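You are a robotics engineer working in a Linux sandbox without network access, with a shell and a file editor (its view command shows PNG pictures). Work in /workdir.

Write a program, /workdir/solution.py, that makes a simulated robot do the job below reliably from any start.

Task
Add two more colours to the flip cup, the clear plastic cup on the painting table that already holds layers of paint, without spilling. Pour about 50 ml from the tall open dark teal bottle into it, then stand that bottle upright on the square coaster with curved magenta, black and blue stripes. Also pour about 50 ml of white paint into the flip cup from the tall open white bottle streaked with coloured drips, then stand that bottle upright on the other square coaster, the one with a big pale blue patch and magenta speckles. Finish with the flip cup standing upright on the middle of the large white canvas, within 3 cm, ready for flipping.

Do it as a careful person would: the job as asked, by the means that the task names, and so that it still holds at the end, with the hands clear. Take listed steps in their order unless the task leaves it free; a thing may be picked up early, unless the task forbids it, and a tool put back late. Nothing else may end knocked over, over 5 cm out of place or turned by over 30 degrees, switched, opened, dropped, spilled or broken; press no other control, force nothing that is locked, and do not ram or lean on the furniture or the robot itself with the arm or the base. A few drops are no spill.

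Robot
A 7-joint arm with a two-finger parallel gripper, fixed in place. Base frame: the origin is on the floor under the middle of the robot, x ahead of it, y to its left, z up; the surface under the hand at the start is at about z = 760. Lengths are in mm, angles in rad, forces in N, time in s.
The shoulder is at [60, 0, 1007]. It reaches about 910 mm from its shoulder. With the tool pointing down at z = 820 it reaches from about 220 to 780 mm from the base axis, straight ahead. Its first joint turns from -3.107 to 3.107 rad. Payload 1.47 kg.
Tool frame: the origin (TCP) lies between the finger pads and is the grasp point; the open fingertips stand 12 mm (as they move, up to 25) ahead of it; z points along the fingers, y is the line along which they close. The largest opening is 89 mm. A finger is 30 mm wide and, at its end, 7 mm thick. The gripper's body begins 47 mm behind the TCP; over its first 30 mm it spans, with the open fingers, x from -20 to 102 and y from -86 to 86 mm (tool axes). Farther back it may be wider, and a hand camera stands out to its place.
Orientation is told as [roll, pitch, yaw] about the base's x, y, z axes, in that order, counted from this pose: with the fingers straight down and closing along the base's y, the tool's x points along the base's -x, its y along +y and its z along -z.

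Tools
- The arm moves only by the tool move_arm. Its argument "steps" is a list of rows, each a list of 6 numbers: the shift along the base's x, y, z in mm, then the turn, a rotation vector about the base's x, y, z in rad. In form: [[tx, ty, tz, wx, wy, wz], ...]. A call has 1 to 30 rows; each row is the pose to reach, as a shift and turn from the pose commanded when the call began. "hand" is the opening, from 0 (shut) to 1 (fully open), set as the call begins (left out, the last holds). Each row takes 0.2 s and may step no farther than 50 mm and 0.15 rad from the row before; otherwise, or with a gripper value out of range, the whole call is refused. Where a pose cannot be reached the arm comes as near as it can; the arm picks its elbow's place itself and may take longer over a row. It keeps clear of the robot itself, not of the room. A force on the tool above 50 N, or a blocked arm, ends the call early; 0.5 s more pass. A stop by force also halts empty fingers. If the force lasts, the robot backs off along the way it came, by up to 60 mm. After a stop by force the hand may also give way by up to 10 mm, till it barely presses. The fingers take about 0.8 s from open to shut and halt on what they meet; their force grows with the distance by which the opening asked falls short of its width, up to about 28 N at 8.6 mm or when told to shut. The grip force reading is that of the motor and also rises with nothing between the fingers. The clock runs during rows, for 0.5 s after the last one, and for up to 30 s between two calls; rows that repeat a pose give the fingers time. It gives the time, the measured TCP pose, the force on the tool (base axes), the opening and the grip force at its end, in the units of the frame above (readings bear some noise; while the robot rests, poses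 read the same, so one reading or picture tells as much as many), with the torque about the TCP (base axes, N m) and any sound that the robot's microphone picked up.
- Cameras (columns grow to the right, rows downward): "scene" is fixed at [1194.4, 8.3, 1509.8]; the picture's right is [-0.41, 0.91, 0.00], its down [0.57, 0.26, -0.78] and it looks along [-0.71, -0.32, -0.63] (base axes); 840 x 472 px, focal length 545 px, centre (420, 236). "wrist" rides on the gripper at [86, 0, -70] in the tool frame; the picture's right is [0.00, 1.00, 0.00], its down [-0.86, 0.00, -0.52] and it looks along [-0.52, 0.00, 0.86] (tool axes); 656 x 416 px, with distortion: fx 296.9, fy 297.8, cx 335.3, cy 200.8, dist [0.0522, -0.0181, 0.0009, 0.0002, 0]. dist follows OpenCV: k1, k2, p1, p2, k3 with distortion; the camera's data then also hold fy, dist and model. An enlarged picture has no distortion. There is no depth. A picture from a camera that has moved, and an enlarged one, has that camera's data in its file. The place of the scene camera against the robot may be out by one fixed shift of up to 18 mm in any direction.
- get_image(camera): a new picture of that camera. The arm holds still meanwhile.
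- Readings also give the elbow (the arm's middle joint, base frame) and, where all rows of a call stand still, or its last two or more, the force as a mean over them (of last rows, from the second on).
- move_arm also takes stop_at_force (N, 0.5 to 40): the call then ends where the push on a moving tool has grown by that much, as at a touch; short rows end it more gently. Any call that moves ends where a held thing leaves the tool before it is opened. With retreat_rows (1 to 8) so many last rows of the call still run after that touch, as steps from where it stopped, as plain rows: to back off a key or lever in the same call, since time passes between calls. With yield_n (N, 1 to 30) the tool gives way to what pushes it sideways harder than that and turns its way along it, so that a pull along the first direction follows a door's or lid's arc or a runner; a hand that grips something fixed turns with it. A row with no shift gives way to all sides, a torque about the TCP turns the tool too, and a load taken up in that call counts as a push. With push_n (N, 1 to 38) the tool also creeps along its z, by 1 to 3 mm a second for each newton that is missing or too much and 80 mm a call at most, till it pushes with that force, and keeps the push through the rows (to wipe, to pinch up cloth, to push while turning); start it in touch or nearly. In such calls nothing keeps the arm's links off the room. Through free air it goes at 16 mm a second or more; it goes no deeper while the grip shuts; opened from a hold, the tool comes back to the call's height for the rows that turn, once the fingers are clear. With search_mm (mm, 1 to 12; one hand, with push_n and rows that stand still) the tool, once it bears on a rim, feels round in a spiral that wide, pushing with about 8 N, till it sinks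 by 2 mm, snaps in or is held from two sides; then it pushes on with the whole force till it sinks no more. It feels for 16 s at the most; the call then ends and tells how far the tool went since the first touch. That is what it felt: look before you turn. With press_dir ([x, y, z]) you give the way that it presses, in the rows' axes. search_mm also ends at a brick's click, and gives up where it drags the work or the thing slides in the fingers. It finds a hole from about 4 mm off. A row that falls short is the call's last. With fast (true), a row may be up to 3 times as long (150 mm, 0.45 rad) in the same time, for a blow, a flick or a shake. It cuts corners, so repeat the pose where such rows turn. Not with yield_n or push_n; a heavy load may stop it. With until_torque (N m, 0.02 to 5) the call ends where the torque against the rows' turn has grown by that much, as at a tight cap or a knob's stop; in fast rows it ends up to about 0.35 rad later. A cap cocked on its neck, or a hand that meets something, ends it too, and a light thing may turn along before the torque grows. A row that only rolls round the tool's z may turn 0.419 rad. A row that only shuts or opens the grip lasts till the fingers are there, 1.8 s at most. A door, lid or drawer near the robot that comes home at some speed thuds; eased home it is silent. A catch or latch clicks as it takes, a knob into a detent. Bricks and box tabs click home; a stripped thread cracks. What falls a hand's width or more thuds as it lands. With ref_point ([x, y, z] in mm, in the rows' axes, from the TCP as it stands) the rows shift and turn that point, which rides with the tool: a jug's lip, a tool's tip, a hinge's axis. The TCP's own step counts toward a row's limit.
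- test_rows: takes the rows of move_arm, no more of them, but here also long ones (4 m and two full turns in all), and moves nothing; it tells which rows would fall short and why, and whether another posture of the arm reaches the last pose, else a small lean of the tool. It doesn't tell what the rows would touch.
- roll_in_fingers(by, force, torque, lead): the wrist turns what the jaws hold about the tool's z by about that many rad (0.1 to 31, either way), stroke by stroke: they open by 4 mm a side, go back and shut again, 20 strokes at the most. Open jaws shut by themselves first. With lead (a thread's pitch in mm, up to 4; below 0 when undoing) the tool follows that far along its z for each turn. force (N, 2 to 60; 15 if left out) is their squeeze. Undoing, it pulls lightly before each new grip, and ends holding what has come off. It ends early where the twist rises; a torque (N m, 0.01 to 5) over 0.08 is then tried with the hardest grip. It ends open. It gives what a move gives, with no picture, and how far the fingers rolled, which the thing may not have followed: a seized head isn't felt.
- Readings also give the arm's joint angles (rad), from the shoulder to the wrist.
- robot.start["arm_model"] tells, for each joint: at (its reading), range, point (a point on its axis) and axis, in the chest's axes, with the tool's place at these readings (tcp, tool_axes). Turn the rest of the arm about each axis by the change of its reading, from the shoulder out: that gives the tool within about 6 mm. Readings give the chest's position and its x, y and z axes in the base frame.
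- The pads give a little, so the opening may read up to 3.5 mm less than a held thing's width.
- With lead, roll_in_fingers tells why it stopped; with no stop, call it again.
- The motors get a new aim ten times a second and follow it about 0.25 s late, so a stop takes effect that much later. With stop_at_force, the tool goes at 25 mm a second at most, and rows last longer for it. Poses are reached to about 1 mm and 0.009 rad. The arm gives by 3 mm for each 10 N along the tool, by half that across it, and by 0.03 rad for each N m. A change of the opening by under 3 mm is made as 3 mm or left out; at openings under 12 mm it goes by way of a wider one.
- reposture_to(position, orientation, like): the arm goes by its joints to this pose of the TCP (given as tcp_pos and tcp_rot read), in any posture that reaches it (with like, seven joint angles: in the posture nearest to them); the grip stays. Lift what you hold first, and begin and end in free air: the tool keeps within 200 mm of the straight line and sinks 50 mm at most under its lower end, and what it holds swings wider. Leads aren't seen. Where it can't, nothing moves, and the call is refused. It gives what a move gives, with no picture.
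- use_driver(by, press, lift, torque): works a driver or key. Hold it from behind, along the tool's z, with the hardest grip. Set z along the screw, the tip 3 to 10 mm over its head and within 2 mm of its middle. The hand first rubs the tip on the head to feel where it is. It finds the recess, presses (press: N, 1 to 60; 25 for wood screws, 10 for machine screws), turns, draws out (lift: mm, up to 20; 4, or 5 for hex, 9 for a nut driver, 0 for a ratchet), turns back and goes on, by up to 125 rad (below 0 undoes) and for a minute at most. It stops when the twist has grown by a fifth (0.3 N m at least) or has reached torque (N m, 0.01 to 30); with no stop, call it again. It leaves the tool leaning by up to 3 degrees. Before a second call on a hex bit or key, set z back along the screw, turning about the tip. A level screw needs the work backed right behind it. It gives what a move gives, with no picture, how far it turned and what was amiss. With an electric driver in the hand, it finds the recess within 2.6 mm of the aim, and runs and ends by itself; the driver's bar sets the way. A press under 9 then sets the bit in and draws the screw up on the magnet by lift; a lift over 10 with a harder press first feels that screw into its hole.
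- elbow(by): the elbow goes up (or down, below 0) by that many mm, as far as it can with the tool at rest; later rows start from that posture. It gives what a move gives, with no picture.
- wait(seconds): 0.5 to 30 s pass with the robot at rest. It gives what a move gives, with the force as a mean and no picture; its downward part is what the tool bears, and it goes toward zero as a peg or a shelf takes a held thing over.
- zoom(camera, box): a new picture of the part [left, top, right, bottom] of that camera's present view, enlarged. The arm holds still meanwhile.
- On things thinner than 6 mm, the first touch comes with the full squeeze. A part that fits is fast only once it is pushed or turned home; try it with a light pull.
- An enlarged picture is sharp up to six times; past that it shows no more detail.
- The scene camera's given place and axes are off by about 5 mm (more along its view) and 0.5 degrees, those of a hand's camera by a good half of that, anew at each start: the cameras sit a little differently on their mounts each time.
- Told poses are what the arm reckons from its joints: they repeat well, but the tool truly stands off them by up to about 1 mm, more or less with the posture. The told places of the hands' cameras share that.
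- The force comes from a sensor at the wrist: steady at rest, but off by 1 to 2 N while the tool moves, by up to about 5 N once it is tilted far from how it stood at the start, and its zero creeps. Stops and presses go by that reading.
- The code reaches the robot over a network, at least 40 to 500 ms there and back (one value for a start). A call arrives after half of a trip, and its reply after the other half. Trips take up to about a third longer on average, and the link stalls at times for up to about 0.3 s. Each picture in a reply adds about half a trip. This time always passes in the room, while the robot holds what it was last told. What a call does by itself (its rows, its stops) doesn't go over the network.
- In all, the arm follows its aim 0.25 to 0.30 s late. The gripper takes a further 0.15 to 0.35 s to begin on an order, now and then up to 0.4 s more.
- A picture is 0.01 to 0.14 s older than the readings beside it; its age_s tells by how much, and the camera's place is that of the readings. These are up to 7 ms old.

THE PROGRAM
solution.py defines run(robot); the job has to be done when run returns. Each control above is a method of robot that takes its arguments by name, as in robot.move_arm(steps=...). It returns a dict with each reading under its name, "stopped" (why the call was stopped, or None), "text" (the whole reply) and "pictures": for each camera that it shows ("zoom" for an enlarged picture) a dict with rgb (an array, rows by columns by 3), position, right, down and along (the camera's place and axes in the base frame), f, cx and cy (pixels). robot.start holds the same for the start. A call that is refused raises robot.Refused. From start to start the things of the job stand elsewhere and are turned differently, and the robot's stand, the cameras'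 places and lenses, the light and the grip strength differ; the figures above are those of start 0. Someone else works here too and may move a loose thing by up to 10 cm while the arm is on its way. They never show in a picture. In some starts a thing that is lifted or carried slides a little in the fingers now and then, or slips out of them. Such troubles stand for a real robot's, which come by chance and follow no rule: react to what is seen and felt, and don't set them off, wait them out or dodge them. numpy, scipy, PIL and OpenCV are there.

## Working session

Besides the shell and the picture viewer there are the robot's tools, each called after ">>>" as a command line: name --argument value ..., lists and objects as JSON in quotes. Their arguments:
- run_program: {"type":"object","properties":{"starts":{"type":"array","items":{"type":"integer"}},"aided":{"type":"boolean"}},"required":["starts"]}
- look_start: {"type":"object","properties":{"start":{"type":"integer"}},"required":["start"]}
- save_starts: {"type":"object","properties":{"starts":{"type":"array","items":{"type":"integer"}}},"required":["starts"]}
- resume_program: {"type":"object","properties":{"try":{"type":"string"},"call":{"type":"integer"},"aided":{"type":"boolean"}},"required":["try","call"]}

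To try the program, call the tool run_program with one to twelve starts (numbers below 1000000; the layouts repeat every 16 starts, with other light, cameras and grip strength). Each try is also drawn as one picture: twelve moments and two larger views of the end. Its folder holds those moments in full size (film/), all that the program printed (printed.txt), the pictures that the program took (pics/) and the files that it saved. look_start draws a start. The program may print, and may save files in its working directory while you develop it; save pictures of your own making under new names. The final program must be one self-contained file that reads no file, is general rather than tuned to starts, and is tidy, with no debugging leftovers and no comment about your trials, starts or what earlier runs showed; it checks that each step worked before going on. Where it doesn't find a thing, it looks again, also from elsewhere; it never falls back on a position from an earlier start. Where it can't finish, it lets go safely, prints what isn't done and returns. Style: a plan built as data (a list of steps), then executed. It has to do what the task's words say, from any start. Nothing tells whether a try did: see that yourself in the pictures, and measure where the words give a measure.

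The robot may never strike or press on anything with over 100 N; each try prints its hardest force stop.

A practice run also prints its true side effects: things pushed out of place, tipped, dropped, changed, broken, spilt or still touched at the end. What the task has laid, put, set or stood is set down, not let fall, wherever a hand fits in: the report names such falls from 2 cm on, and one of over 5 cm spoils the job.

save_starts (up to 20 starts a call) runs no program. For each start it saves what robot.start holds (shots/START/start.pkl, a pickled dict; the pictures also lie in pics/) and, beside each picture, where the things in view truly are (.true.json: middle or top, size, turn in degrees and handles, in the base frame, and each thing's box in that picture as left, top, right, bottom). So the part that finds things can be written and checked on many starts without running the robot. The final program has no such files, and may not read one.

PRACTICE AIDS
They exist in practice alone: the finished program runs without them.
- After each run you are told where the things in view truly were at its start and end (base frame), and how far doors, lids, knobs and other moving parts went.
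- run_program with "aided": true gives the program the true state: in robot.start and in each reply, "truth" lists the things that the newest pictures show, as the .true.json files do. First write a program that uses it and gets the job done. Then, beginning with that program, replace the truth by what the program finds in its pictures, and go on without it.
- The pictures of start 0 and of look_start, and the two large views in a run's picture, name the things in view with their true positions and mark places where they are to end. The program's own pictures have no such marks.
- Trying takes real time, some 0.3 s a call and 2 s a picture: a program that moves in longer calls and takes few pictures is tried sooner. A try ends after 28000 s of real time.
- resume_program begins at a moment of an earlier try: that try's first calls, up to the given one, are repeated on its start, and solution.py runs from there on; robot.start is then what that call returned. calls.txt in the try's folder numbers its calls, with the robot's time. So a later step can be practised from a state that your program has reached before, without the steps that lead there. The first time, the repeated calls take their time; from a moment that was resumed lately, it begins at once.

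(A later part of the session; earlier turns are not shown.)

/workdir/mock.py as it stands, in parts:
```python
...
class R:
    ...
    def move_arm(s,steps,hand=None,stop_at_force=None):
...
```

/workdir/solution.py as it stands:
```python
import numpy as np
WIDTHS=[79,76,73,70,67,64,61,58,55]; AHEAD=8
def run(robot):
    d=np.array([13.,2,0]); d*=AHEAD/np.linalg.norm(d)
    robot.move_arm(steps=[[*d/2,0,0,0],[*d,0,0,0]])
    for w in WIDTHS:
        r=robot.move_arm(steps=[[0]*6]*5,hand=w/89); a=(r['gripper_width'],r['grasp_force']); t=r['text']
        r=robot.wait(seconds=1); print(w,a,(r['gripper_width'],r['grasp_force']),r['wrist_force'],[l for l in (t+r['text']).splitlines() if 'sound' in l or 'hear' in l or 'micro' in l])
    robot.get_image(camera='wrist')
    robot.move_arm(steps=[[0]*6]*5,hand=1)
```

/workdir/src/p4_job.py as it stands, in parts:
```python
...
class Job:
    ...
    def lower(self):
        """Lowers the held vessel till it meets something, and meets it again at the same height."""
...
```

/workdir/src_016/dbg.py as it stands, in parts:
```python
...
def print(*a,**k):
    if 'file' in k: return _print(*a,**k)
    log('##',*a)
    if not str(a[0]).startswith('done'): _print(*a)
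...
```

>>> resume_program --try "016_start81" --call 74

```text
start 81: the program ran to its end; ended at 161 s after 21 calls; force stops 0; side effects: flip cup broken; picture: runs/018_start81/film.png
truly, at the start (base frame, mm): teal paint bottle middle [149.0, 298.0, 882.0], turned -78.0 degrees; flip cup middle [280.0, 626.0, 822.0], turned 161.0 degrees; magenta and black coaster middle [138.0, 577.0, 763.0], turned -152.0 degrees; white paint bottle middle [332.0, 329.0, 882.0], turned 180.0 degrees; pale blue and magenta coaster middle [188.0, 804.0, 763.0], turned -172.0 degrees; large canvas face top [650.0, 500.0, 839.0], turned 180.0 degrees; magenta paint bottle cap middle [50.0, 310.0, 925.0], turned 180.0 degrees
truly, at the end (base frame, mm): teal paint bottle middle [149.0, 298.0, 882.0], turned -78.0 degrees; flip cup middle [293.0, 628.0, 822.0], turned 160.0 degrees; magenta and black coaster middle [138.0, 577.0, 763.0], turned -152.0 degrees; white paint bottle middle [332.0, 329.0, 882.0], turned 180.0 degrees; pale blue and magenta coaster middle [188.0, 804.0, 763.0], turned -172.0 degrees; large canvas face top [650.0, 500.0, 839.0], turned 180.0 degrees; plastic riser middle [445.0, 661.0, 791.0], turned 180.0 degrees; white paint bottle cap middle [311.0, 425.0, 778.0], turned 135.0 degrees; orange stained stir stick middle [456.0, 732.0, 761.0], turned -175.0 degrees; grey paint bottle middle [446.0, 771.0, 861.0], turned 180.0 degrees; teal paint bottle cap middle [231.0, 396.0, 770.0], turned 180.0 degrees; purple coated stir stick middle [50.0, 700.0, 761.0], turned -94.0 degrees; grey paint bottle cap middle [446.0, 771.0, 978.0], turned 180.0 degrees; clean stir stick middle [20.0, 704.0, 761.0], turned -91.0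 degrees; clean stir stick middle [-10.0, 708.0, 761.0], turned -88.0 degrees; plastic riser middle [418.0, 342.0, 791.0], turned 180.0 degrees
79 (78.9, 0.7) (78.9, 0.2) [-1.7, -0.4, 1.4] []
76 (76.6, 4.1) (76.6, 3.8) [-2.1, 0.2, 1.7] []
73 (75.2, 7.4) (74.9, 7.3) [-1.8, 0.3, 1.8] []
70 (72.3, 12.3) (72.3, 12.6) [-2.5, 1.1, 4.0] []
67 (69.6, 10.6) (69.6, 10.5) [-1.9, 0.4, 4.1] ['heard: crackclock: 143.6']
64 (66.7, 13.7) (66.7, 13.6) [-2.6, -0.7, 4.8] []
61 (64.4, 14.7) (64.4, 15.1) [-2.4, 1.1, 4.0] []
58 (62.4, 15.5) (62.4, 16.4) [-2.3, 1.3, 4.3] []
55 (60.1, 21.0) (60.1, 20.7) [-2.6, -0.2, 4.8] []
```

```bash
cd /workdir; cat > probe.py <<'E'
import numpy as np
def run(robot):
    d=np.array([13.,2,0]); d/=np.linalg.norm(d)
    def hand(w,n=5):
        r=robot.move_arm(steps=[[0]*6]*n,hand=w/89); return '%.1f: %.1f %.1fN %s'%(w,r['gripper_width'],r['grasp_force'],{k:v for k,v in r.items() if 'crack' in str(v) and k!='text'} or ('CRACK' if 'crack' in r['text'] else ''))
    robot.move_arm(steps=[[*d*3,0,0,0]])
    for seq in ((76,72.5),(77,71.5),(76,73,71.5),(76,71),(76,70.5),(76,70),(76,69.5),(76,69),(76,68.5),(76,68),(76,67.5),(76,67)):
        out=[hand(w) for w in seq]; out.append(hand(seq[-1],8)); print(*out,sep=' | '); hand(83)
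        if 'rack' in str(out).lower(): break
        robot.move_arm(steps=[[*d*.7,0,0,0]])
E
cp probe.py solution.py
```

```text
(no output)
```

>>> resume_program --try "016_start81" --call 74

```text
start 81: the program ran to its end; ended at 241 s after 62 calls; force stops 0; side effects: none; picture: runs/019_start81/film.png
truly, at the start (base frame, mm): teal paint bottle middle [149.0, 298.0, 882.0], turned -78.0 degrees; flip cup middle [280.0, 626.0, 822.0], turned 161.0 degrees; magenta and black coaster middle [138.0, 577.0, 763.0], turned -152.0 degrees; white paint bottle middle [332.0, 329.0, 882.0], turned 180.0 degrees; pale blue and magenta coaster middle [188.0, 804.0, 763.0], turned -172.0 degrees; large canvas face top [650.0, 500.0, 839.0], turned 180.0 degrees; magenta paint bottle cap middle [50.0, 310.0, 925.0], turned 180.0 degrees
truly, at the end (base frame, mm): teal paint bottle middle [149.0, 298.0, 882.0], turned -78.0 degrees; flip cup middle [293.0, 628.0, 822.0], turned 160.0 degrees; magenta and black coaster middle [138.0, 577.0, 763.0], turned -152.0 degrees; white paint bottle middle [332.0, 329.0, 882.0], turned 180.0 degrees; pale blue and magenta coaster middle [188.0, 804.0, 763.0], turned -172.0 degrees; large canvas face top [650.0, 500.0, 839.0], turned 180.0 degrees; plastic riser middle [445.0, 661.0, 791.0], turned 180.0 degrees; white paint bottle cap middle [311.0, 425.0, 778.0], turned 135.0 degrees; orange stained stir stick middle [456.0, 732.0, 761.0], turned -175.0 degrees; grey paint bottle middle [446.0, 771.0, 861.0], turned 180.0 degrees; teal paint bottle cap middle [231.0, 396.0, 770.0], turned 180.0 degrees; purple coated stir stick middle [50.0, 700.0, 761.0], turned -94.0 degrees; grey paint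 bottle cap middle [446.0, 771.0, 978.0], turned 180.0 degrees; clean stir stick middle [20.0, 704.0, 761.0], turned -91.0 degrees; clean stir stick middle [-10.0, 708.0, 761.0], turned -88.0 degrees; plastic riser middle [418.0, 342.0, 791.0], turned 180.0 degrees
76.0: 76.6 3.6N  | 72.5: 74.9 9.5N  | 72.5: 74.9 9.5N 
77.0: 77.2 2.4N  | 71.5: 73.6 8.5N  | 71.5: 73.6 8.3N 
76.0: 75.9 1.9N  | 73.0: 73.9 5.7N  | 71.5: 73.3 9.0N  | 71.5: 73.3 8.8N 
76.0: 76.6 0.5N  | 71.0: 73.3 9.6N  | 71.0: 73.3 9.4N 
76.0: 76.6 0.5N  | 70.5: 72.3 9.9N  | 70.5: 72.3 10.6N 
76.0: 76.6 0.7N  | 70.0: 72.3 10.7N  | 70.0: 72.3 10.9N 
76.0: 76.6 0.7N  | 69.5: 71.9 8.6N  | 69.5: 71.9 8.9N 
76.0: 75.6 0.7N  | 69.0: 71.3 10.9N  | 69.0: 71.3 10.2N 
76.0: 75.9 0.0N  | 68.5: 71.3 11.5N  | 68.5: 71.3 11.9N 
76.0: 75.6 0.1N  | 68.0: 70.3 10.6N  | 68.0: 70.3 10.3N 
76.0: 75.9 0.0N  | 67.5: 70.3 11.7N  | 67.5: 70.3 11.7N 
76.0: 75.9 0.1N  | 67.0: 70.0 11.9N  | 67.0: 70.0 12.0N
```

```bash
cd /workdir; cat build.sh; wc -l src/*.py; cat src/p4_job.py
```

```text
#!/bin/bash
# build.sh [dbg]
cd /workdir; python - "$@" <<'PY'
import sys
parts=['p0_head','p1_motion','p2_camera','p2_relief','p2_vision','p3_drive','p4_job']+sys.argv[1:]
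s='\n\n\n'.join(open(f'src/{p}.py').read().strip('\n') for p in parts)+'\n'
open('solution.py','w').write(s); compile(s,'solution.py','exec'); print(len(s.splitlines()),'lines')
PY
    23 src/aid.py
    70 src/dbg.py
    27 src/exp1.py
    38 src/exp2.py
    83 src/exp3.py
    43 src/exp4.py
    24 src/exp5.py
   111 src/p0_head.py
   475 src/p1_motion.py
   138 src/p2_camera.py
    55 src/p2_relief.py
   429 src/p2_vision.py
   119 src/p3_drive.py
   463 src/p4_job.py
  2098 total

# ---------------------------------------------------------------- the job

STATIONS = ([(390, 1330, 1.12, np.radians(-60 + 24 * k), 0.55 * (-1) ** k) for k in range(6)]
            + [(650, 1310, 0.85, np.radians(55 - 22 * k), -0.45 * (-1) ** k) for k in range(6)])
OFF_CENTRE = {STRIPED: 18.0, SPECKLED: 18.0, CANVAS: 20.0, CLEARING: np.inf}
MOVED, MOST_SETBACKS = 15.0, 5


@dataclass
class Load:
    """What the hand holds, the pose that it was taken from, and how wide it is."""
    hold: Hold
    grip: Grip
    origin: np.ndarray
    width: float


class Job:
    """The actions of the plan, and what is known about the table."""

    def __init__(self, robot):
        self.driver = Driver(robot)
        self.eyes = Eyes(robot, self.driver.tool())
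        self.arm = Arm(robot.start)
        self.planner = Planner(self.arm)
        self.layout, self.stands, self.clearings = None, {}, None
        self.load, self.poured, self.brim_tilts = None, {TEAL: 0.0, WHITE: 0.0}, {}

    # moving

    def move(self, poses, grip, **pace):
        self.driver.go(*grip.tool(np.reshape(poses, (-1, 6))), **pace)

    def pose(self):
        return self.load.grip.pose(*self.driver.aim)

    def carry(self, route):
        self.move(legs(route, (10,) * (len(route) - 1)), self.load.grip)

    def plan(self, step, later):
        """A way to do a step that leaves a way to do the next ones with the same vessel."""
        steps = [step, *itertools.takewhile(lambda other: other.action in ("pour", "stand"), later)]
        places = {CUP: self.layout.places[CUP], **{name: stand.pose[:3] for name, stand in self.stands.items()}}
        grip = self.load.grip if self.load else Grip.usual(step.thing)
        return self.planner.plan([(each.action, places.get(each.goal)) for each in steps],
                                 self.driver.q, grip.pose(*self.driver.aim), grip, self.layout)

    def rise(self):
        """Takes the empty hand straight up, then high over the table."""
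        if self.driver.aim[0][2] < SAFE_HEIGHT - 5:
            self.driver.shift((SAFE_HEIGHT - self.driver.aim[0][2]) * UP)
        if self.driver.aim[0][2] < HUB_HEIGHT - 40:
            self.driver.shift(self.planner.rise(self.driver.q, *self.driver.aim) - self.driver.aim[0])

    def travel(self, q):
        """Takes the empty hand over the table to a posture; tells whether the arm found a way."""
        for _ in range(3):
            way = self.planner.transit(self.driver.q, q)
            if all(map(self.driver.reposture, *self.arm.forward(way)[:2], way)):
                return True
        return False

    # looking

    def look_from(self, radius, height, pitch, outward, yaw):
        """Two raw views side by side from high over the table."""
        outward = min(outward, bearing(self.arm.post - self.arm.shoulder[:2]) - 0.3)
        place = np.append(self.arm.shoulder[:2], height) + radius * heading(outward)
        if not self.travel(self.planner.lookout(self.driver.q, place, outward + yaw, pitch)):
            raise Trouble("the arm found no way to where it would look from")
        first, (position, axes) = self.eyes.raw(), self.driver.aim
        sides = np.array([50, -50])[:, None] * axes[:, 1]
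        postures, reached = self.arm.follow(np.tile(self.driver.q, (2, 1)), position + sides, np.array([axes, axes]))
        self.driver.shift(sides[np.where(reached, self.planner.aloft_cost(postures), np.inf).argmin()])
        return [first, self.eyes.raw()]

    def sight(self, view, open_to=None):
        """A view less what the held vessel hides."""
        open_to = np.ones(view.image.shape[:2], np.float32) if open_to is None else open_to
        if self.load:
            (position, axes), grip = self.driver.aim, self.load.grip
            frame = axes @ grip.axes.T
            open_to = without_vessel(open_to, view.within(position - frame @ grip.offset, frame), grip.name)
        return Sight(view, open_to)

    def wrist_sight(self):
        """A new view from the hand, which also tells how what it holds has slid in the fingers."""
        view = self.eyes.wrist()
        if self.load:
            if self.driver.width < self.load.width - 8:
                raise Trouble(f"the {self.load.grip.name} has left the fingers")
            self.load.grip = self.load.hold.measure(self.eyes.in_hand(view))
        return self.sight(view, self.eyes.past_fingers)

    def past_vessels(self, sight):
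        """A sight less what the standing vessels hide."""
        open_to = sight.open_to
        for name in self.standing():
            open_to = without_vessel(open_to, sight.view.within(self.layout.places[name], np.eye(3)), name)
        return Sight(sight.view, open_to)

    def standing(self):
        return [name for name in VESSELS if not self.load or name != self.load.grip.name]

    def find(self, name, sights):
        score, foot = find_again(name, sights, self.layout, 0.08)
        if score < SEEN - 0.1 * (apart_by(foot, self.layout.places[name]) < 5):
            raise Trouble(f"the {name} is not seen standing where it should")
        self.layout.places[name] = foot
        return foot

    def glance(self, names):
        """Looks from afar whether someone has moved any of these vessels."""
        for name in names:
            last = self.layout.places[name]
            sight = self.sight(self.eyes.scene(last + 0.8 * VESSELS[name].height * UP))
            score, foot = find_again(name, [sight], self.layout, 0.2)
            if score > SEEN + 0.1 and apart_by(foot, last) > MOVED:
                self.layout.places[name] = foot

    def follow(self, goal, sights):
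        """The middle of a stand, as these sights and the scene camera show it."""
        stand = self.stands[goal]
        stand.follow([self.past_vessels(sight) for sight in (*sights, self.sight(self.eyes.scene(stand.pose[:3])))])
        return stand.pose[:3]

    def verify(self, step, sights):
        off = apart_by(self.find(step.thing, sights), self.follow(step.goal, sights))
        if off > OFF_CENTRE[step.goal]:
            raise Trouble(f"the {step.thing} stands {off:.0f} mm off the middle of the {step.goal}")

    def learn(self, survey):
        """Takes in what a survey shows; tells what it lacks."""
        places = {}
        for name in VESSELS:
            score, foot = find_again(name, survey.sights, self.layout, 0.08) if self.layout else (0.0, None)
            foot = foot if score > SEEN else survey.vessel(name, places.values())
            if foot is not None:
                places[name] = foot
        if not self.layout:
            found = {**survey.coasters(), CANVAS: survey.canvas()}
            self.stands.update({name: stand for name, stand in found.items() if stand})
        missing = [name for name in (*VESSELS, STRIPED, SPECKLED, CANVAS) if name not in {**places, **self.stands}]
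        if not missing:
            flat = {name: self.stands[name].pose[:3] for name in (STRIPED, SPECKLED)}
            self.layout = Layout(survey.clutter({**flat, **places}, self.stands[CANVAS], self.arm), places)
            self.planner.aloft.known = self.layout
            self.clearings = survey.clearings()
        return missing

    # gripping

    def approach(self, route, grip):
        """Brings the open hand around a vessel, looking as it goes; backs out if the vessel turns out to be elsewhere."""
        hub, above, before, pose = route
        stops = [above, *legs([above, before], (int((above[2] - before[2]) / 70) + 1,)), grip.backed_off(pose, 50)]
        shift, gone = np.zeros(6), [hub]
        for stop in stops:
            self.move(stop + shift, grip)
            gone.append(stop + shift)
            shift[:3] = self.find(grip.name, [self.wrist_sight()]) - pose[:3]
            if np.linalg.norm(shift) > MOVED:
                self.move(gone[::-1], grip)
                return False
        self.move([stops[-1] + shift, pose + shift], grip, step=10)
        return True

    def close(self, name):
        """Shuts the fingers on a bottle, or little by little on the thin cup."""
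        for width in (79, 76, 73, 70, 67) if name == CUP else (0,):
            self.driver.hand(width, 5 if width else 8)
            if self.driver.reading["grasp_force"] > 9 and max(66, width + 1) < self.driver.width < 84:
                return
        self.release()
        raise Trouble(f"the fingers did not close on the {name}")

    def take(self, grip):
        """Grips the vessel between the fingers and lifts it a little; leaves it standing if it slides at that."""
        empty = self.driver.weigh(1)
        self.close(grip.name)
        hold = Hold(grip, self.eyes.in_hand(self.eyes.wrist()))
        self.load = Load(hold, grip, grip.pose(*self.driver.aim), self.driver.width)
        self.move(raised(self.load.origin, 20), grip, step=8)
        weight = self.driver.weigh(1) - empty
        self.wrist_sight()
        if hold.slide > 10:
            self.move(self.load.origin, self.load.grip, step=4)
            self.release()
            return False
        self.brim_tilts.setdefault(grip.name, VESSELS[grip.name].brim_tilt(weight))
        return True

    def lower(self):
        """Lowers the held vessel till it meets something, and meets it again at the same height."""
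        (position, axes), touched = self.driver.aim, np.inf
        for _ in range(5):
            if not self.driver.glide((position - 60 * UP)[None], axes[None], step=3, stop_at_force=2):
                break
            if touched - self.driver.aim[0][2] < 1.5:
                return
            touched = self.driver.aim[0][2]
        raise Trouble(f"nothing was felt under the {self.load.grip.name}")

    def release(self):
        """Opens the hand and draws it back."""
        if self.load:
            self.layout.places[self.load.grip.name] = self.standing_place()
        self.load = None
        self.driver.hand(Driver.OPEN)
        self.driver.shift(-80 * self.driver.aim[1][:, 2])

    def standing_place(self):
        """Where the held vessel's foot is, at the height of the surface nearest to it."""
        foot = self.pose()[:3]
        tops = np.array([TABLE] + [stand.pose[2] for stand in self.stands.values() if apart_by(stand.pose, foot) < 150])
        return np.append(foot[:2], tops[np.abs(tops - foot[2]).argmin()])

    def let_go(self):
        """Puts what is held back where it came from, and takes the hand clear."""
        if self.load and self.driver.width > self.load.width - 8:
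            pose, origin = self.pose(), self.load.origin
            try:
                way = self.planner.plan([("stand", origin[:3])], self.driver.q, pose, self.load.grip, self.layout)
                route = way["to stand"]
            except Trouble:
                origin[3] = pose[3] + (origin[3] - pose[3] + np.pi) % (2 * np.pi) - np.pi
                aloft = raised(pose, max(0, SAFE_HEIGHT - 35 - pose[2]))
                route = [pose, aloft, raised(origin, 275), raised(origin, HOVER)]
            with contextlib.suppress(Trouble):
                self.carry(route)
            with contextlib.suppress(Trouble):
                self.lower()
        if self.load:
            self.release()
        self.rise()

    # the actions

    def survey(self, _step, _later):
        self.rise()
        views, missing = [], ["table"]
        for fan in (1.0, -1.4):
            for radius, height, pitch, offset, yaw in STATIONS:
                outward = bearing(self.eyes.whole_scene.hit(UP, TABLE) - self.arm.shoulder) + fan * offset
                with contextlib.suppress(Trouble):
                    views += self.look_from(radius, height, pitch, outward, yaw)
            if len(views) >= len(STATIONS):
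                missing = self.learn(Survey(self.eyes.calibrate(views), self.eyes.past_fingers))
            if not missing:
                return
        raise Trouble("not found: " + ", ".join(missing))

    def make_room(self, _step, later):
        """Further steps that shift the cup, if there would be too little room to pour into it where it stands."""
        bottles = {pour.thing: self.stands[stand.goal].pose[:3]
                   for pour, stand in zip(later, later[1:]) if pour.action == "pour"}
        cup = self.layout.places[CUP]
        here = self.planner.cramping(cup, bottles, self.layout)
        if here < 7 or any(step.goal == CLEARING for step in later):
            return []
        taken = [self.layout.places[TEAL], self.layout.places[WHITE],
                 self.stands[STRIPED].pose, self.stands[SPECKLED].pose]
        spots = self.clearings[np.min([apart_by(self.clearings, place) for place in taken], 0) > 125]
        spots = peaks(spots, -apart_by(spots, cup), 45, 24)
        costs = [self.planner.cramping(spot, bottles, self.layout) + apart_by(spot, cup) / 250 for spot in spots]
        if min(costs, default=np.inf) >= here - 1:
            return []
        self.stands[CLEARING] = Stand(np.append(spots[np.argmin(costs)], 0))
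        return [Step("pick", CUP), Step("stand", CUP, CLEARING)]

    def pick(self, step, later):
        grip = Grip.usual(step.thing)
        for _ in range(6):
            self.rise()
            self.glance(self.standing())
            way = self.plan(step, later)
            if (self.travel(way["q"]) and self.planner.confirms(self.driver.q, way["pick"], grip, self.layout)
                    and self.approach(way["pick"], grip) and self.take(grip)):
                return
        raise Trouble(f"the hand did not get hold of the {step.thing}")

    def pour(self, step, later):
        for _ in range(5):
            self.wrist_sight()
            self.glance(self.standing())
            way = self.plan(step, later)
            self.carry(way["to cup"])
            if Pouring(self, way["pour"]).run(step.amount):
                print(f"the {CUP} has gained {self.poured[step.thing]:.0f} ml from the {step.thing}")
                return
        raise Trouble(f"the {CUP} did not stay under the {step.thing}")

    def stand(self, step, _later):
        for _ in range(5):
            sight = self.wrist_sight()
            self.glance(self.standing())
            spot = self.follow(step.goal, [sight]).copy()
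            way = self.plan(step, [])
            route = way["to stand"]
            for part in (route[:-1], route[-2:]):
                self.carry(part)
                if apart_by(self.follow(step.goal, [self.wrist_sight()]), spot) > 6:
                    break
            else:
                break
        else:
            raise Trouble(f"the {step.goal} did not stay in place")
        self.move(route[-1], self.load.grip)
        self.lower()
        self.release()
        sights = [self.wrist_sight()]
        self.driver.shift(way["leave"][2, :3] - way["leave"][1, :3])
        self.verify(step, sights + [self.wrist_sight()])

    def inspect(self, step, _later):
        self.rise()
        place = self.layout.places[step.thing]
        radius = np.clip(apart_by(place, self.arm.shoulder) - 150, 390, 650)
        views = self.look_from(radius, 1310, 0.85, bearing(place - self.arm.shoulder), 0.0)
        views = [view.corrected(self.eyes.errors["wrist"]) for view in views]
        self.verify(step, [self.sight(view, self.eyes.past_fingers) for view in views])


class Pouring:
    """Tips the held bottle over the cup in short doses, and reads off the cup what each of them gave.

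    The flow in ml/s grows with the square of the tilt past the brim tilt, at which the paint reaches the lip.
    """

    FLOW, ML_PER_RAD, BACK = 1400.0, 2000.0, 0.16
    SLOWEST, LONGEST, LARGEST = 2.5, 4.6, 24.0
    SHORTFALL, SHORTFALL_TOPPED_UP = 6.0, 9.0
    MOST_DOSES, MOST_SLIDE = 9, 24.0

    def __init__(self, job, style):
        self.job, self.driver, self.load, self.style = job, job.driver, job.load, style
        self.name, self.cup = job.load.grip.name, job.layout.places[CUP]
        self.held_at_first = np.nan

    def tilt(self):
        return np.arccos(np.clip(self.driver.aim[1][2] @ self.load.grip.axes[2], -1, 1))

    def tools(self, tilts):
        return self.load.grip.tool(pouring_poses(VESSELS[self.name], self.cup, self.style, np.asarray(tilts)))

    def tip(self, tilt):
        self.driver.go(*self.tools(np.linspace(self.tilt(), tilt, 20)))

    def past_brim(self, rate):
        return np.sqrt(max(0, rate) / self.FLOW)

    def cup_moved(self):
        return apart_by(self.job.layout.places[CUP], self.cup) > MOVED

    def level_at(self, view, foot):
        return paint_level([self.job.sight(self.job.eyes.close_up("wrist", view, foot + 85 * UP))], foot)

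    def look(self):
        """Finds the cup again from the hand and tells how much it holds; NaN if that does not show."""
        job, last, found = self.job, self.job.layout.places[CUP], []
        for tilt in (LOOK_TILT, LOOK_TILT + 0.15, LOOK_TILT - 0.15):
            self.tip(tilt)
            self.driver.weigh(3)
            sight = job.wrist_sight()
            found.append(self.level_at(sight.view, last))
            if found[-1][0] < PAINT_SEEN:
                elsewhere = self.level_at(sight.view, find_paint(sight, last)[2])
                found += [elsewhere] if elsewhere[0] >= PAINT_SEEN else []
            if found[-1][0] >= PAINT_SEEN:
                break
        score, level, foot = max(found, key=lambda each: each[0])
        if score < PAINT_SEEN / 2:
            job.find(CUP, [sight, job.sight(job.eyes.scene(last + 100 * UP))])
            return np.nan
        job.layout.places[CUP] = foot
        return cup_volume(level)

    def tally(self, expected):
        """Counts what the cup has gained, or what it should have if its level does not show; tells how much that is."""
        poured, before = self.job.poured, self.job.poured[self.name]
        poured[self.name] += expected
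        held = self.look()
        if np.isnan(self.held_at_first):
            self.held_at_first = held - poured[self.name]
        if held < self.held_at_first:
            self.held_at_first = (self.held_at_first + held) / 2
        if not np.isnan(held):
            poured[self.name] = held - self.held_at_first
        return poured[self.name] - before

    def line_up(self, tilt):
        """Tips the bottle over the cup; tells whether the cup is still there."""
        if self.load.hold.slide > self.MOST_SLIDE:
            raise Trouble(f"the {self.name} has slid far in the fingers")
        if not self.cup_moved():
            self.cup = self.job.layout.places[CUP]
            self.tip(tilt)
            self.job.wrist_sight()
            self.job.glance([CUP])
        return not self.cup_moved()

    def dose(self, tilt, seconds):
        """Swings the bottle on to a tilt for so long and back; widely, since thick paint clings till it is stirred."""
        shares = [0.7, 0.4, 0.15] + [0] * round(seconds / 0.2) + [0.7, 1]
        stopped = self.driver.send(*self.tools(tilt - self.BACK * np.array(shares)))
        if stopped:
            raise Trouble(f"the {self.name} was held up while pouring: {stopped}")
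        self.driver.weigh(2)

    def learn(self, aim, seconds, gained):
        """Corrects the brim tilt by what a dose gave; only so far for one weak dose once the paint has been flowing."""
        if self.job.poured[self.name] - gained > 15:
            gained = max(gained, aim / 2)
        lag = self.past_brim(aim / seconds) - self.past_brim(gained / seconds)
        self.job.brim_tilts[self.name] += gained / self.ML_PER_RAD + lag * seconds / self.LONGEST

    def run(self, amount):
        """Pours what is still to be poured and brings the bottle upright; tells whether the cup stayed for it."""
        try:
            self.tally(0.0)
            shortfall = self.SHORTFALL
            for doses in itertools.count():
                poured = max(0, self.job.poured[self.name])
                wanted = amount - poured
                if wanted < shortfall:
                    return True
                aim = min(wanted, 0.6 * wanted + 4, self.SLOWEST * self.LONGEST + poured, self.LARGEST)
                seconds = min(self.LONGEST, aim / self.SLOWEST)
                tilt = self.job.brim_tilts[self.name] + self.past_brim(aim / seconds) + aim / 2 / self.ML_PER_RAD
                if tilt > LAST_TILT or doses == self.MOST_DOSES:
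                    raise Hopeless(f"only {poured:.0f} ml were seen to come out of the {self.name}")
                if not self.line_up(tilt - self.BACK):
                    return False
                self.dose(tilt, seconds)
                self.learn(aim, seconds, self.tally(aim))
                if aim == wanted:
                    shortfall = self.SHORTFALL_TOPPED_UP
        finally:
            self.tip(0.0)


def run(robot):
    job, todo, given_up, setbacks = Job(robot), list(PLAN), [], 0
    while todo and setbacks < MOST_SETBACKS:
        step = todo[0]
        try:
            todo[:1] = getattr(job, step.action.replace(" ", "_"))(step, todo[1:]) or []
            print(f"done: {step}")
        except Hopeless as trouble:
            print(f"given up: {step}: {trouble}")
            given_up.append(todo.pop(0))
        except (Trouble, robot.Refused) as trouble:
            print(f"failed: {step}: {trouble}")
            setbacks += 1
            todo[:0] = step.remedy()
            try:
                job.let_go()
            except (Trouble, robot.Refused) as more_trouble:
                print(f"could not let go and get clear: {more_trouble}")
                break
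    if given_up or todo:
        print("not done:", "; ".join(str(step) for step in given_up + todo))
```

```bash
cd /workdir; cat src/p2_camera.py src/p2_relief.py; cat t37.py; free -m; nproc; cat /sys/fs/cgroup/memory.max /sys/fs/cgroup/memory.events 2>/dev/null
```

```text
# ---------------------------------------------------------------- cameras

@dataclass
class View:
    """A picture with its camera: axes holds the picture's right, down and along as columns."""
    image: np.ndarray
    position: np.ndarray
    axes: np.ndarray
    focal: np.ndarray
    centre: np.ndarray
    dist: np.ndarray

    @classmethod
    def of(cls, picture):
        axes = Rotation.from_matrix(np.column_stack([picture[k] for k in ("right", "down", "along")])).as_matrix()
        return cls(np.asarray(picture["rgb"], np.float32), np.array(picture["position"], float), axes,
                   np.array([picture["f"], picture.get("fy", picture["f"])]),
                   np.array([picture["cx"], picture["cy"]]) - 0.5, np.array(picture.get("dist", np.zeros(5))))

    def corrected(self, error):
        """The view with its mount's error, a shift and a turn in the camera's own axes, taken out."""
        return replace(self, position=self.position + self.axes @ error[:3], axes=self.axes @ turn(error[3:] / 500))

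    def within(self, origin, axes):
        """The view told in another frame."""
        return replace(self, position=(self.position - origin) @ axes, axes=axes.T @ self.axes)

    def shrunk(self, by):
        image = cv2.resize(self.image, None, fx=1 / by, fy=1 / by, interpolation=cv2.INTER_AREA)
        return replace(self, image=image, focal=self.focal / by, centre=(self.centre + 0.5) / by - 0.5)

    def project(self, points):
        local = (points - self.position) @ self.axes
        depth = np.maximum(local[..., 2], 1e-3)
        x, y = np.clip(local[..., 0] / depth, -1.6, 1.6), np.clip(local[..., 1] / depth, -1.6, 1.6)
        k1, k2, p1, p2, k3 = self.dist
        r2 = x * x + y * y
        k = 1 + r2 * (k1 + r2 * (k2 + r2 * k3))
        return np.stack([x * k + 2 * p1 * x * y + p2 * (r2 + 2 * x * x),
                         y * k + 2 * p2 * x * y + p1 * (r2 + 2 * y * y)], -1) * self.focal + self.centre

    def sample(self, image, points):
        """What an image in this view's pixels shows at the points; zero outside it."""
        pixels = self.project(points).astype(np.float32)
        rows = pixels.reshape(-1, pixels.shape[-2], 2)
        values = np.concatenate([cv2.remap(image, rows[i:i + 30000], None, cv2.INTER_LINEAR)
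                                 for i in range(0, len(rows), 30000)])
        return values.reshape(points.shape[:-1] + image.shape[2:])

    def hit(self, local_rays, height):
        rays = local_rays @ self.axes.T
        return self.position + rays * (height - self.position[2]) / rays[..., 2:]


@dataclass
class Sheet:
    """A level grid of points, on which pictures are laid out as if seen from straight above."""
    corner: np.ndarray
    shape: tuple
    cell: float

    @classmethod
    def around(cls, middle, half, cell):
        count = 2 * int(half / cell) + 1
        return cls(np.array(middle[:2]) - cell * (count // 2), (count, count), cell)

    def at(self, cells, height):
        xy = self.corner + self.cell * np.asarray(cells)
        return np.concatenate([xy, np.full(xy.shape[:-1] + (1,), height)], -1)

    def points(self, height):
        return self.at(np.moveaxis(np.indices(self.shape), 0, -1), height)

    def read(self, image, points):
        """The values of a map on this sheet under the points."""
        cells = np.round((points[..., :2] - self.corner) / self.cell).astype(int)
        return image[tuple(np.moveaxis(np.clip(cells, 0, np.array(self.shape) - 1), -1, 0))]


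def blur(image, sigma):
    return cv2.GaussianBlur(image, (0, 0), sigma)


def grow(mask, cells):
    """The mask widened by so many cells, or narrowed if they are negative."""
    disc = cv2.getStructuringElement(cv2.MORPH_ELLIPSE, (2 * abs(cells) + 1,) * 2)
    return (cv2.dilate if cells > 0 else cv2.erode)(mask.astype(np.uint8), disc) > 0


def texture(view, open_to, sheet, height):
    """The fine pattern that a view shows on a plane, free of its lighting, and where it shows it."""
    points = sheet.points(height)
    seen = view.sample(open_to, points) > 0.99
    grey = view.sample(np.log(blur(view.image.mean(2), 0.7) + 12), points) * seen
    weight = seen.astype(np.float32)
    fine, coarse = (blur(grey, mm / sheet.cell) / (blur(weight, mm / sheet.cell) + 1e-4) for mm in (2.0, 8.0))
    return (fine - coarse) * seen, seen


def table_matches(views, masks, sheet):
    """Spots on the table that two views both show, as a ray in each of the two cameras."""
    layers = [texture(view, mask, sheet, TABLE) for view, mask in zip(views, masks)]
    images = [np.clip(128 + 500 * pattern, 0, 255).astype(np.uint8) for pattern, _ in layers]
    inner = [grow(seen, -7) for _, seen in layers]
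    matches = []
    for a, b in itertools.combinations(range(len(views)), 2):
        shared = inner[a] & inner[b]
        if shared.sum() * sheet.cell ** 2 < 200 ** 2:
            continue
        first = cv2.goodFeaturesToTrack(images[a], 150, 0.02, 9, mask=shared.astype(np.uint8))
        if first is None:
            continue
        second = cv2.calcOpticalFlowPyrLK(images[a], images[b], first, None, winSize=(15, 15), maxLevel=2)[0]
        patches = [np.array([cv2.getRectSubPix(images[k], (13, 13), p[0].tolist()).ravel() for p in spots], float)
                   for k, spots in ((a, first), (b, np.clip(second, 0, min(sheet.shape) - 1)))]
        x, y = (p - p.mean(1, keepdims=True) for p in patches)
        alike = (x * y).sum(1) > 0.88 * np.sqrt((x * x).sum(1) * (y * y).sum(1)) + 300
        rays = [(sheet.at(spots[alike, 0, ::-1], TABLE) - views[k].position) @ views[k].axes
                for k, spots in ((a, first), (b, second))]
        if alike.sum() >= 8:
            matches.append((a, b, *rays))
    return matches


def mount_errors(views, masks, sheet):
    """The errors of the two cameras' mounts that make all views agree on the table; the scene view is the last."""
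    matches = table_matches(views, masks, sheet)

    def misfit(errors):
        fixed = [view.corrected(errors[:6]) for view in views[:-1]] + [views[-1].corrected(errors[6:])]
        gaps = [(fixed[a].hit(one, TABLE) - fixed[b].hit(other, TABLE))[:, :2].ravel() for a, b, one, other in matches]
        return np.concatenate(gaps + [errors * np.repeat((0.5, 0.05), 6)])

    errors = np.zeros(12)
    for scale in (4.0, 1.0, 0.4):
        errors = optimize.least_squares(misfit, errors, loss="cauchy", f_scale=scale, max_nfev=15).x
    return errors[:6], errors[6:]

# ---------------------------------------------------------------- heights from pairs of pictures

def stereo(a, b, open_to):
    """The points that two views side by side both show, as the pixels of a view straight down; NaN where unsure."""
    focal, shape = 280.0, (470, 740)
    base = np.linalg.norm(b.position - a.position)
    across = (b.position - a.position) / base
    down = np.cross(across, UP) / np.linalg.norm(across[:2])
    axes = np.column_stack([across, down, np.cross(across, down)])
    along = a.axes[:, 2] @ axes
    centre = np.array(shape[::-1]) / 2 - 1.3 * focal * along[:2] / along[2]
    rows, columns = np.indices(shape)
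    rays = np.dstack([(columns - centre[0]) / focal, (rows - centre[1]) / focal, np.ones(shape)]) @ axes.T
    images = [np.clip(70 * np.log(view.sample(view.image, view.position + rays) + 10) - 160, 0, 255).astype(np.uint8)
              for view in (a, b)]
    seen = [view.sample(open_to, view.position + rays) > 0.99 for view in (a, b)]
    matcher = cv2.StereoSGBM_create(4, 64, 5, P1=600, P2=3000, disp12MaxDiff=1, uniquenessRatio=10,
                                    speckleWindowSize=60, speckleRange=1, mode=cv2.STEREO_SGBM_MODE_HH4)
    shift = matcher.compute(*images) / 16
    sound = (shift >= 4) & seen[0] & seen[1][rows, np.maximum(columns - shift.round().astype(int), 0)]
    points = a.position + rays * np.where(sound, focal * base / np.maximum(shift, 1), np.nan)[..., None]
    return View(points.astype(np.float32), a.position, axes, np.full(2, focal), centre, np.zeros(5))


def relief(clouds, sheet):
    """Two maps of heights: of the surfaces that the views agree on (below zero where there is none),
    and of the space that none of them shows to be free."""
    levels = np.arange(0, SAFE_HEIGHT - TABLE, sheet.cell)
    voxels = (sheet.points(TABLE)[:, :, None] + levels[:, None] * UP).astype(np.float32)
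    free, taken = np.zeros((2,) + voxels.shape[:3], np.int16)
    for cloud in clouds:
        heights = cloud.image[..., 2] - TABLE
        room = 1000 - ndimage.maximum_filter(np.nan_to_num(heights, nan=1000), 3)
        free += 1000 - cloud.sample(room, voxels.reshape(len(voxels), -1, 3)).reshape(free.shape) < levels - 8
        cells = np.round((cloud.image[heights > -15] - np.append(sheet.corner, TABLE)) / sheet.cell).astype(int)
        cells[:, 2] = np.maximum(cells[:, 2], 0)
        cells = cells[((cells >= 0) & (cells < free.shape)).all(1)]
        taken += np.bincount(np.ravel_multi_index(cells.T, free.shape), minlength=free.size).reshape(free.shape) >= 5
    solid = (taken >= np.where(levels > sheet.cell, 2, 1)) & (taken > free)
    clear = (free > 0) & (free >= taken)
    return np.where(solid, levels, -1).max(2), np.where(clear.any(2), levels[clear.argmax(2)] - 15, levels[-1])


def mosaic(sights, clouds, sheet, height):
    """A plane seen from above, put together from the views that show it unhidden, with little of their glare."""
    points = sheet.points(height)
    layers = []
    for sight, cloud in zip(sights, clouds):
        hiding = grow(cloud.image[..., 2] > height + 30, 3).astype(np.float32)
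        shown = sight.shows(points) & (cloud.sample(hiding, points) == 0)
        layers.append(np.where(shown[..., None], sight.view.sample(sight.view.image, points), 999).astype(np.int16))
    layers = np.sort(layers, 0)
    rank = np.maximum(0, ((layers < 999).sum(0) - 1) // 3)
    return (np.take_along_axis(layers, rank[None], 0)[0] % 999).astype(np.float32)
import resource,sys
exec(open('data.py').read()); exec(open('src/p3_drive.py').read()); exec(open('src/p4_job.py').read())
d=sys.argv[1]; n=int(d.split('start')[1])%16; start=pickle.load(open(f'shots/{n}/start.pkl','rb'))
start['pictures']['scene']=loadpic(f'{d}/pics/000_scene.png')
class R: pass
R.start=start; job=Job(R); rss('start')
views=[V(pic(d,k)) for k in range(1,25)]; rss('views')
for name in ('mount_errors','stereo','relief','mosaic','find_vessel','find_coasters','find_canvas'):
    def w(f,name):
        def g(*a,**k):
            r=f(*a,**k)
            if name!='stereo': rss(name)
            return r
        return g
    globals()[name]=w(globals()[name],name)
views=job.eyes.calibrate(views); S=Survey(views,job.eyes.past_fingers); rss('survey'); print(job.learn(S)); rss('learn'); print(job.layout.places,{k:v.pose for k,v in job.stands.items()})
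del S,views
print([str(s) for s in job.make_room(None,PLAN[2:])]); rss('room')
job.plan(PLAN[2],PLAN[3:]); rss('plan')
               total        used        free      shared  buff/cache   available
Mem:            3984         266        3794          13          93        3717
Swap:              0           0           0
2
```

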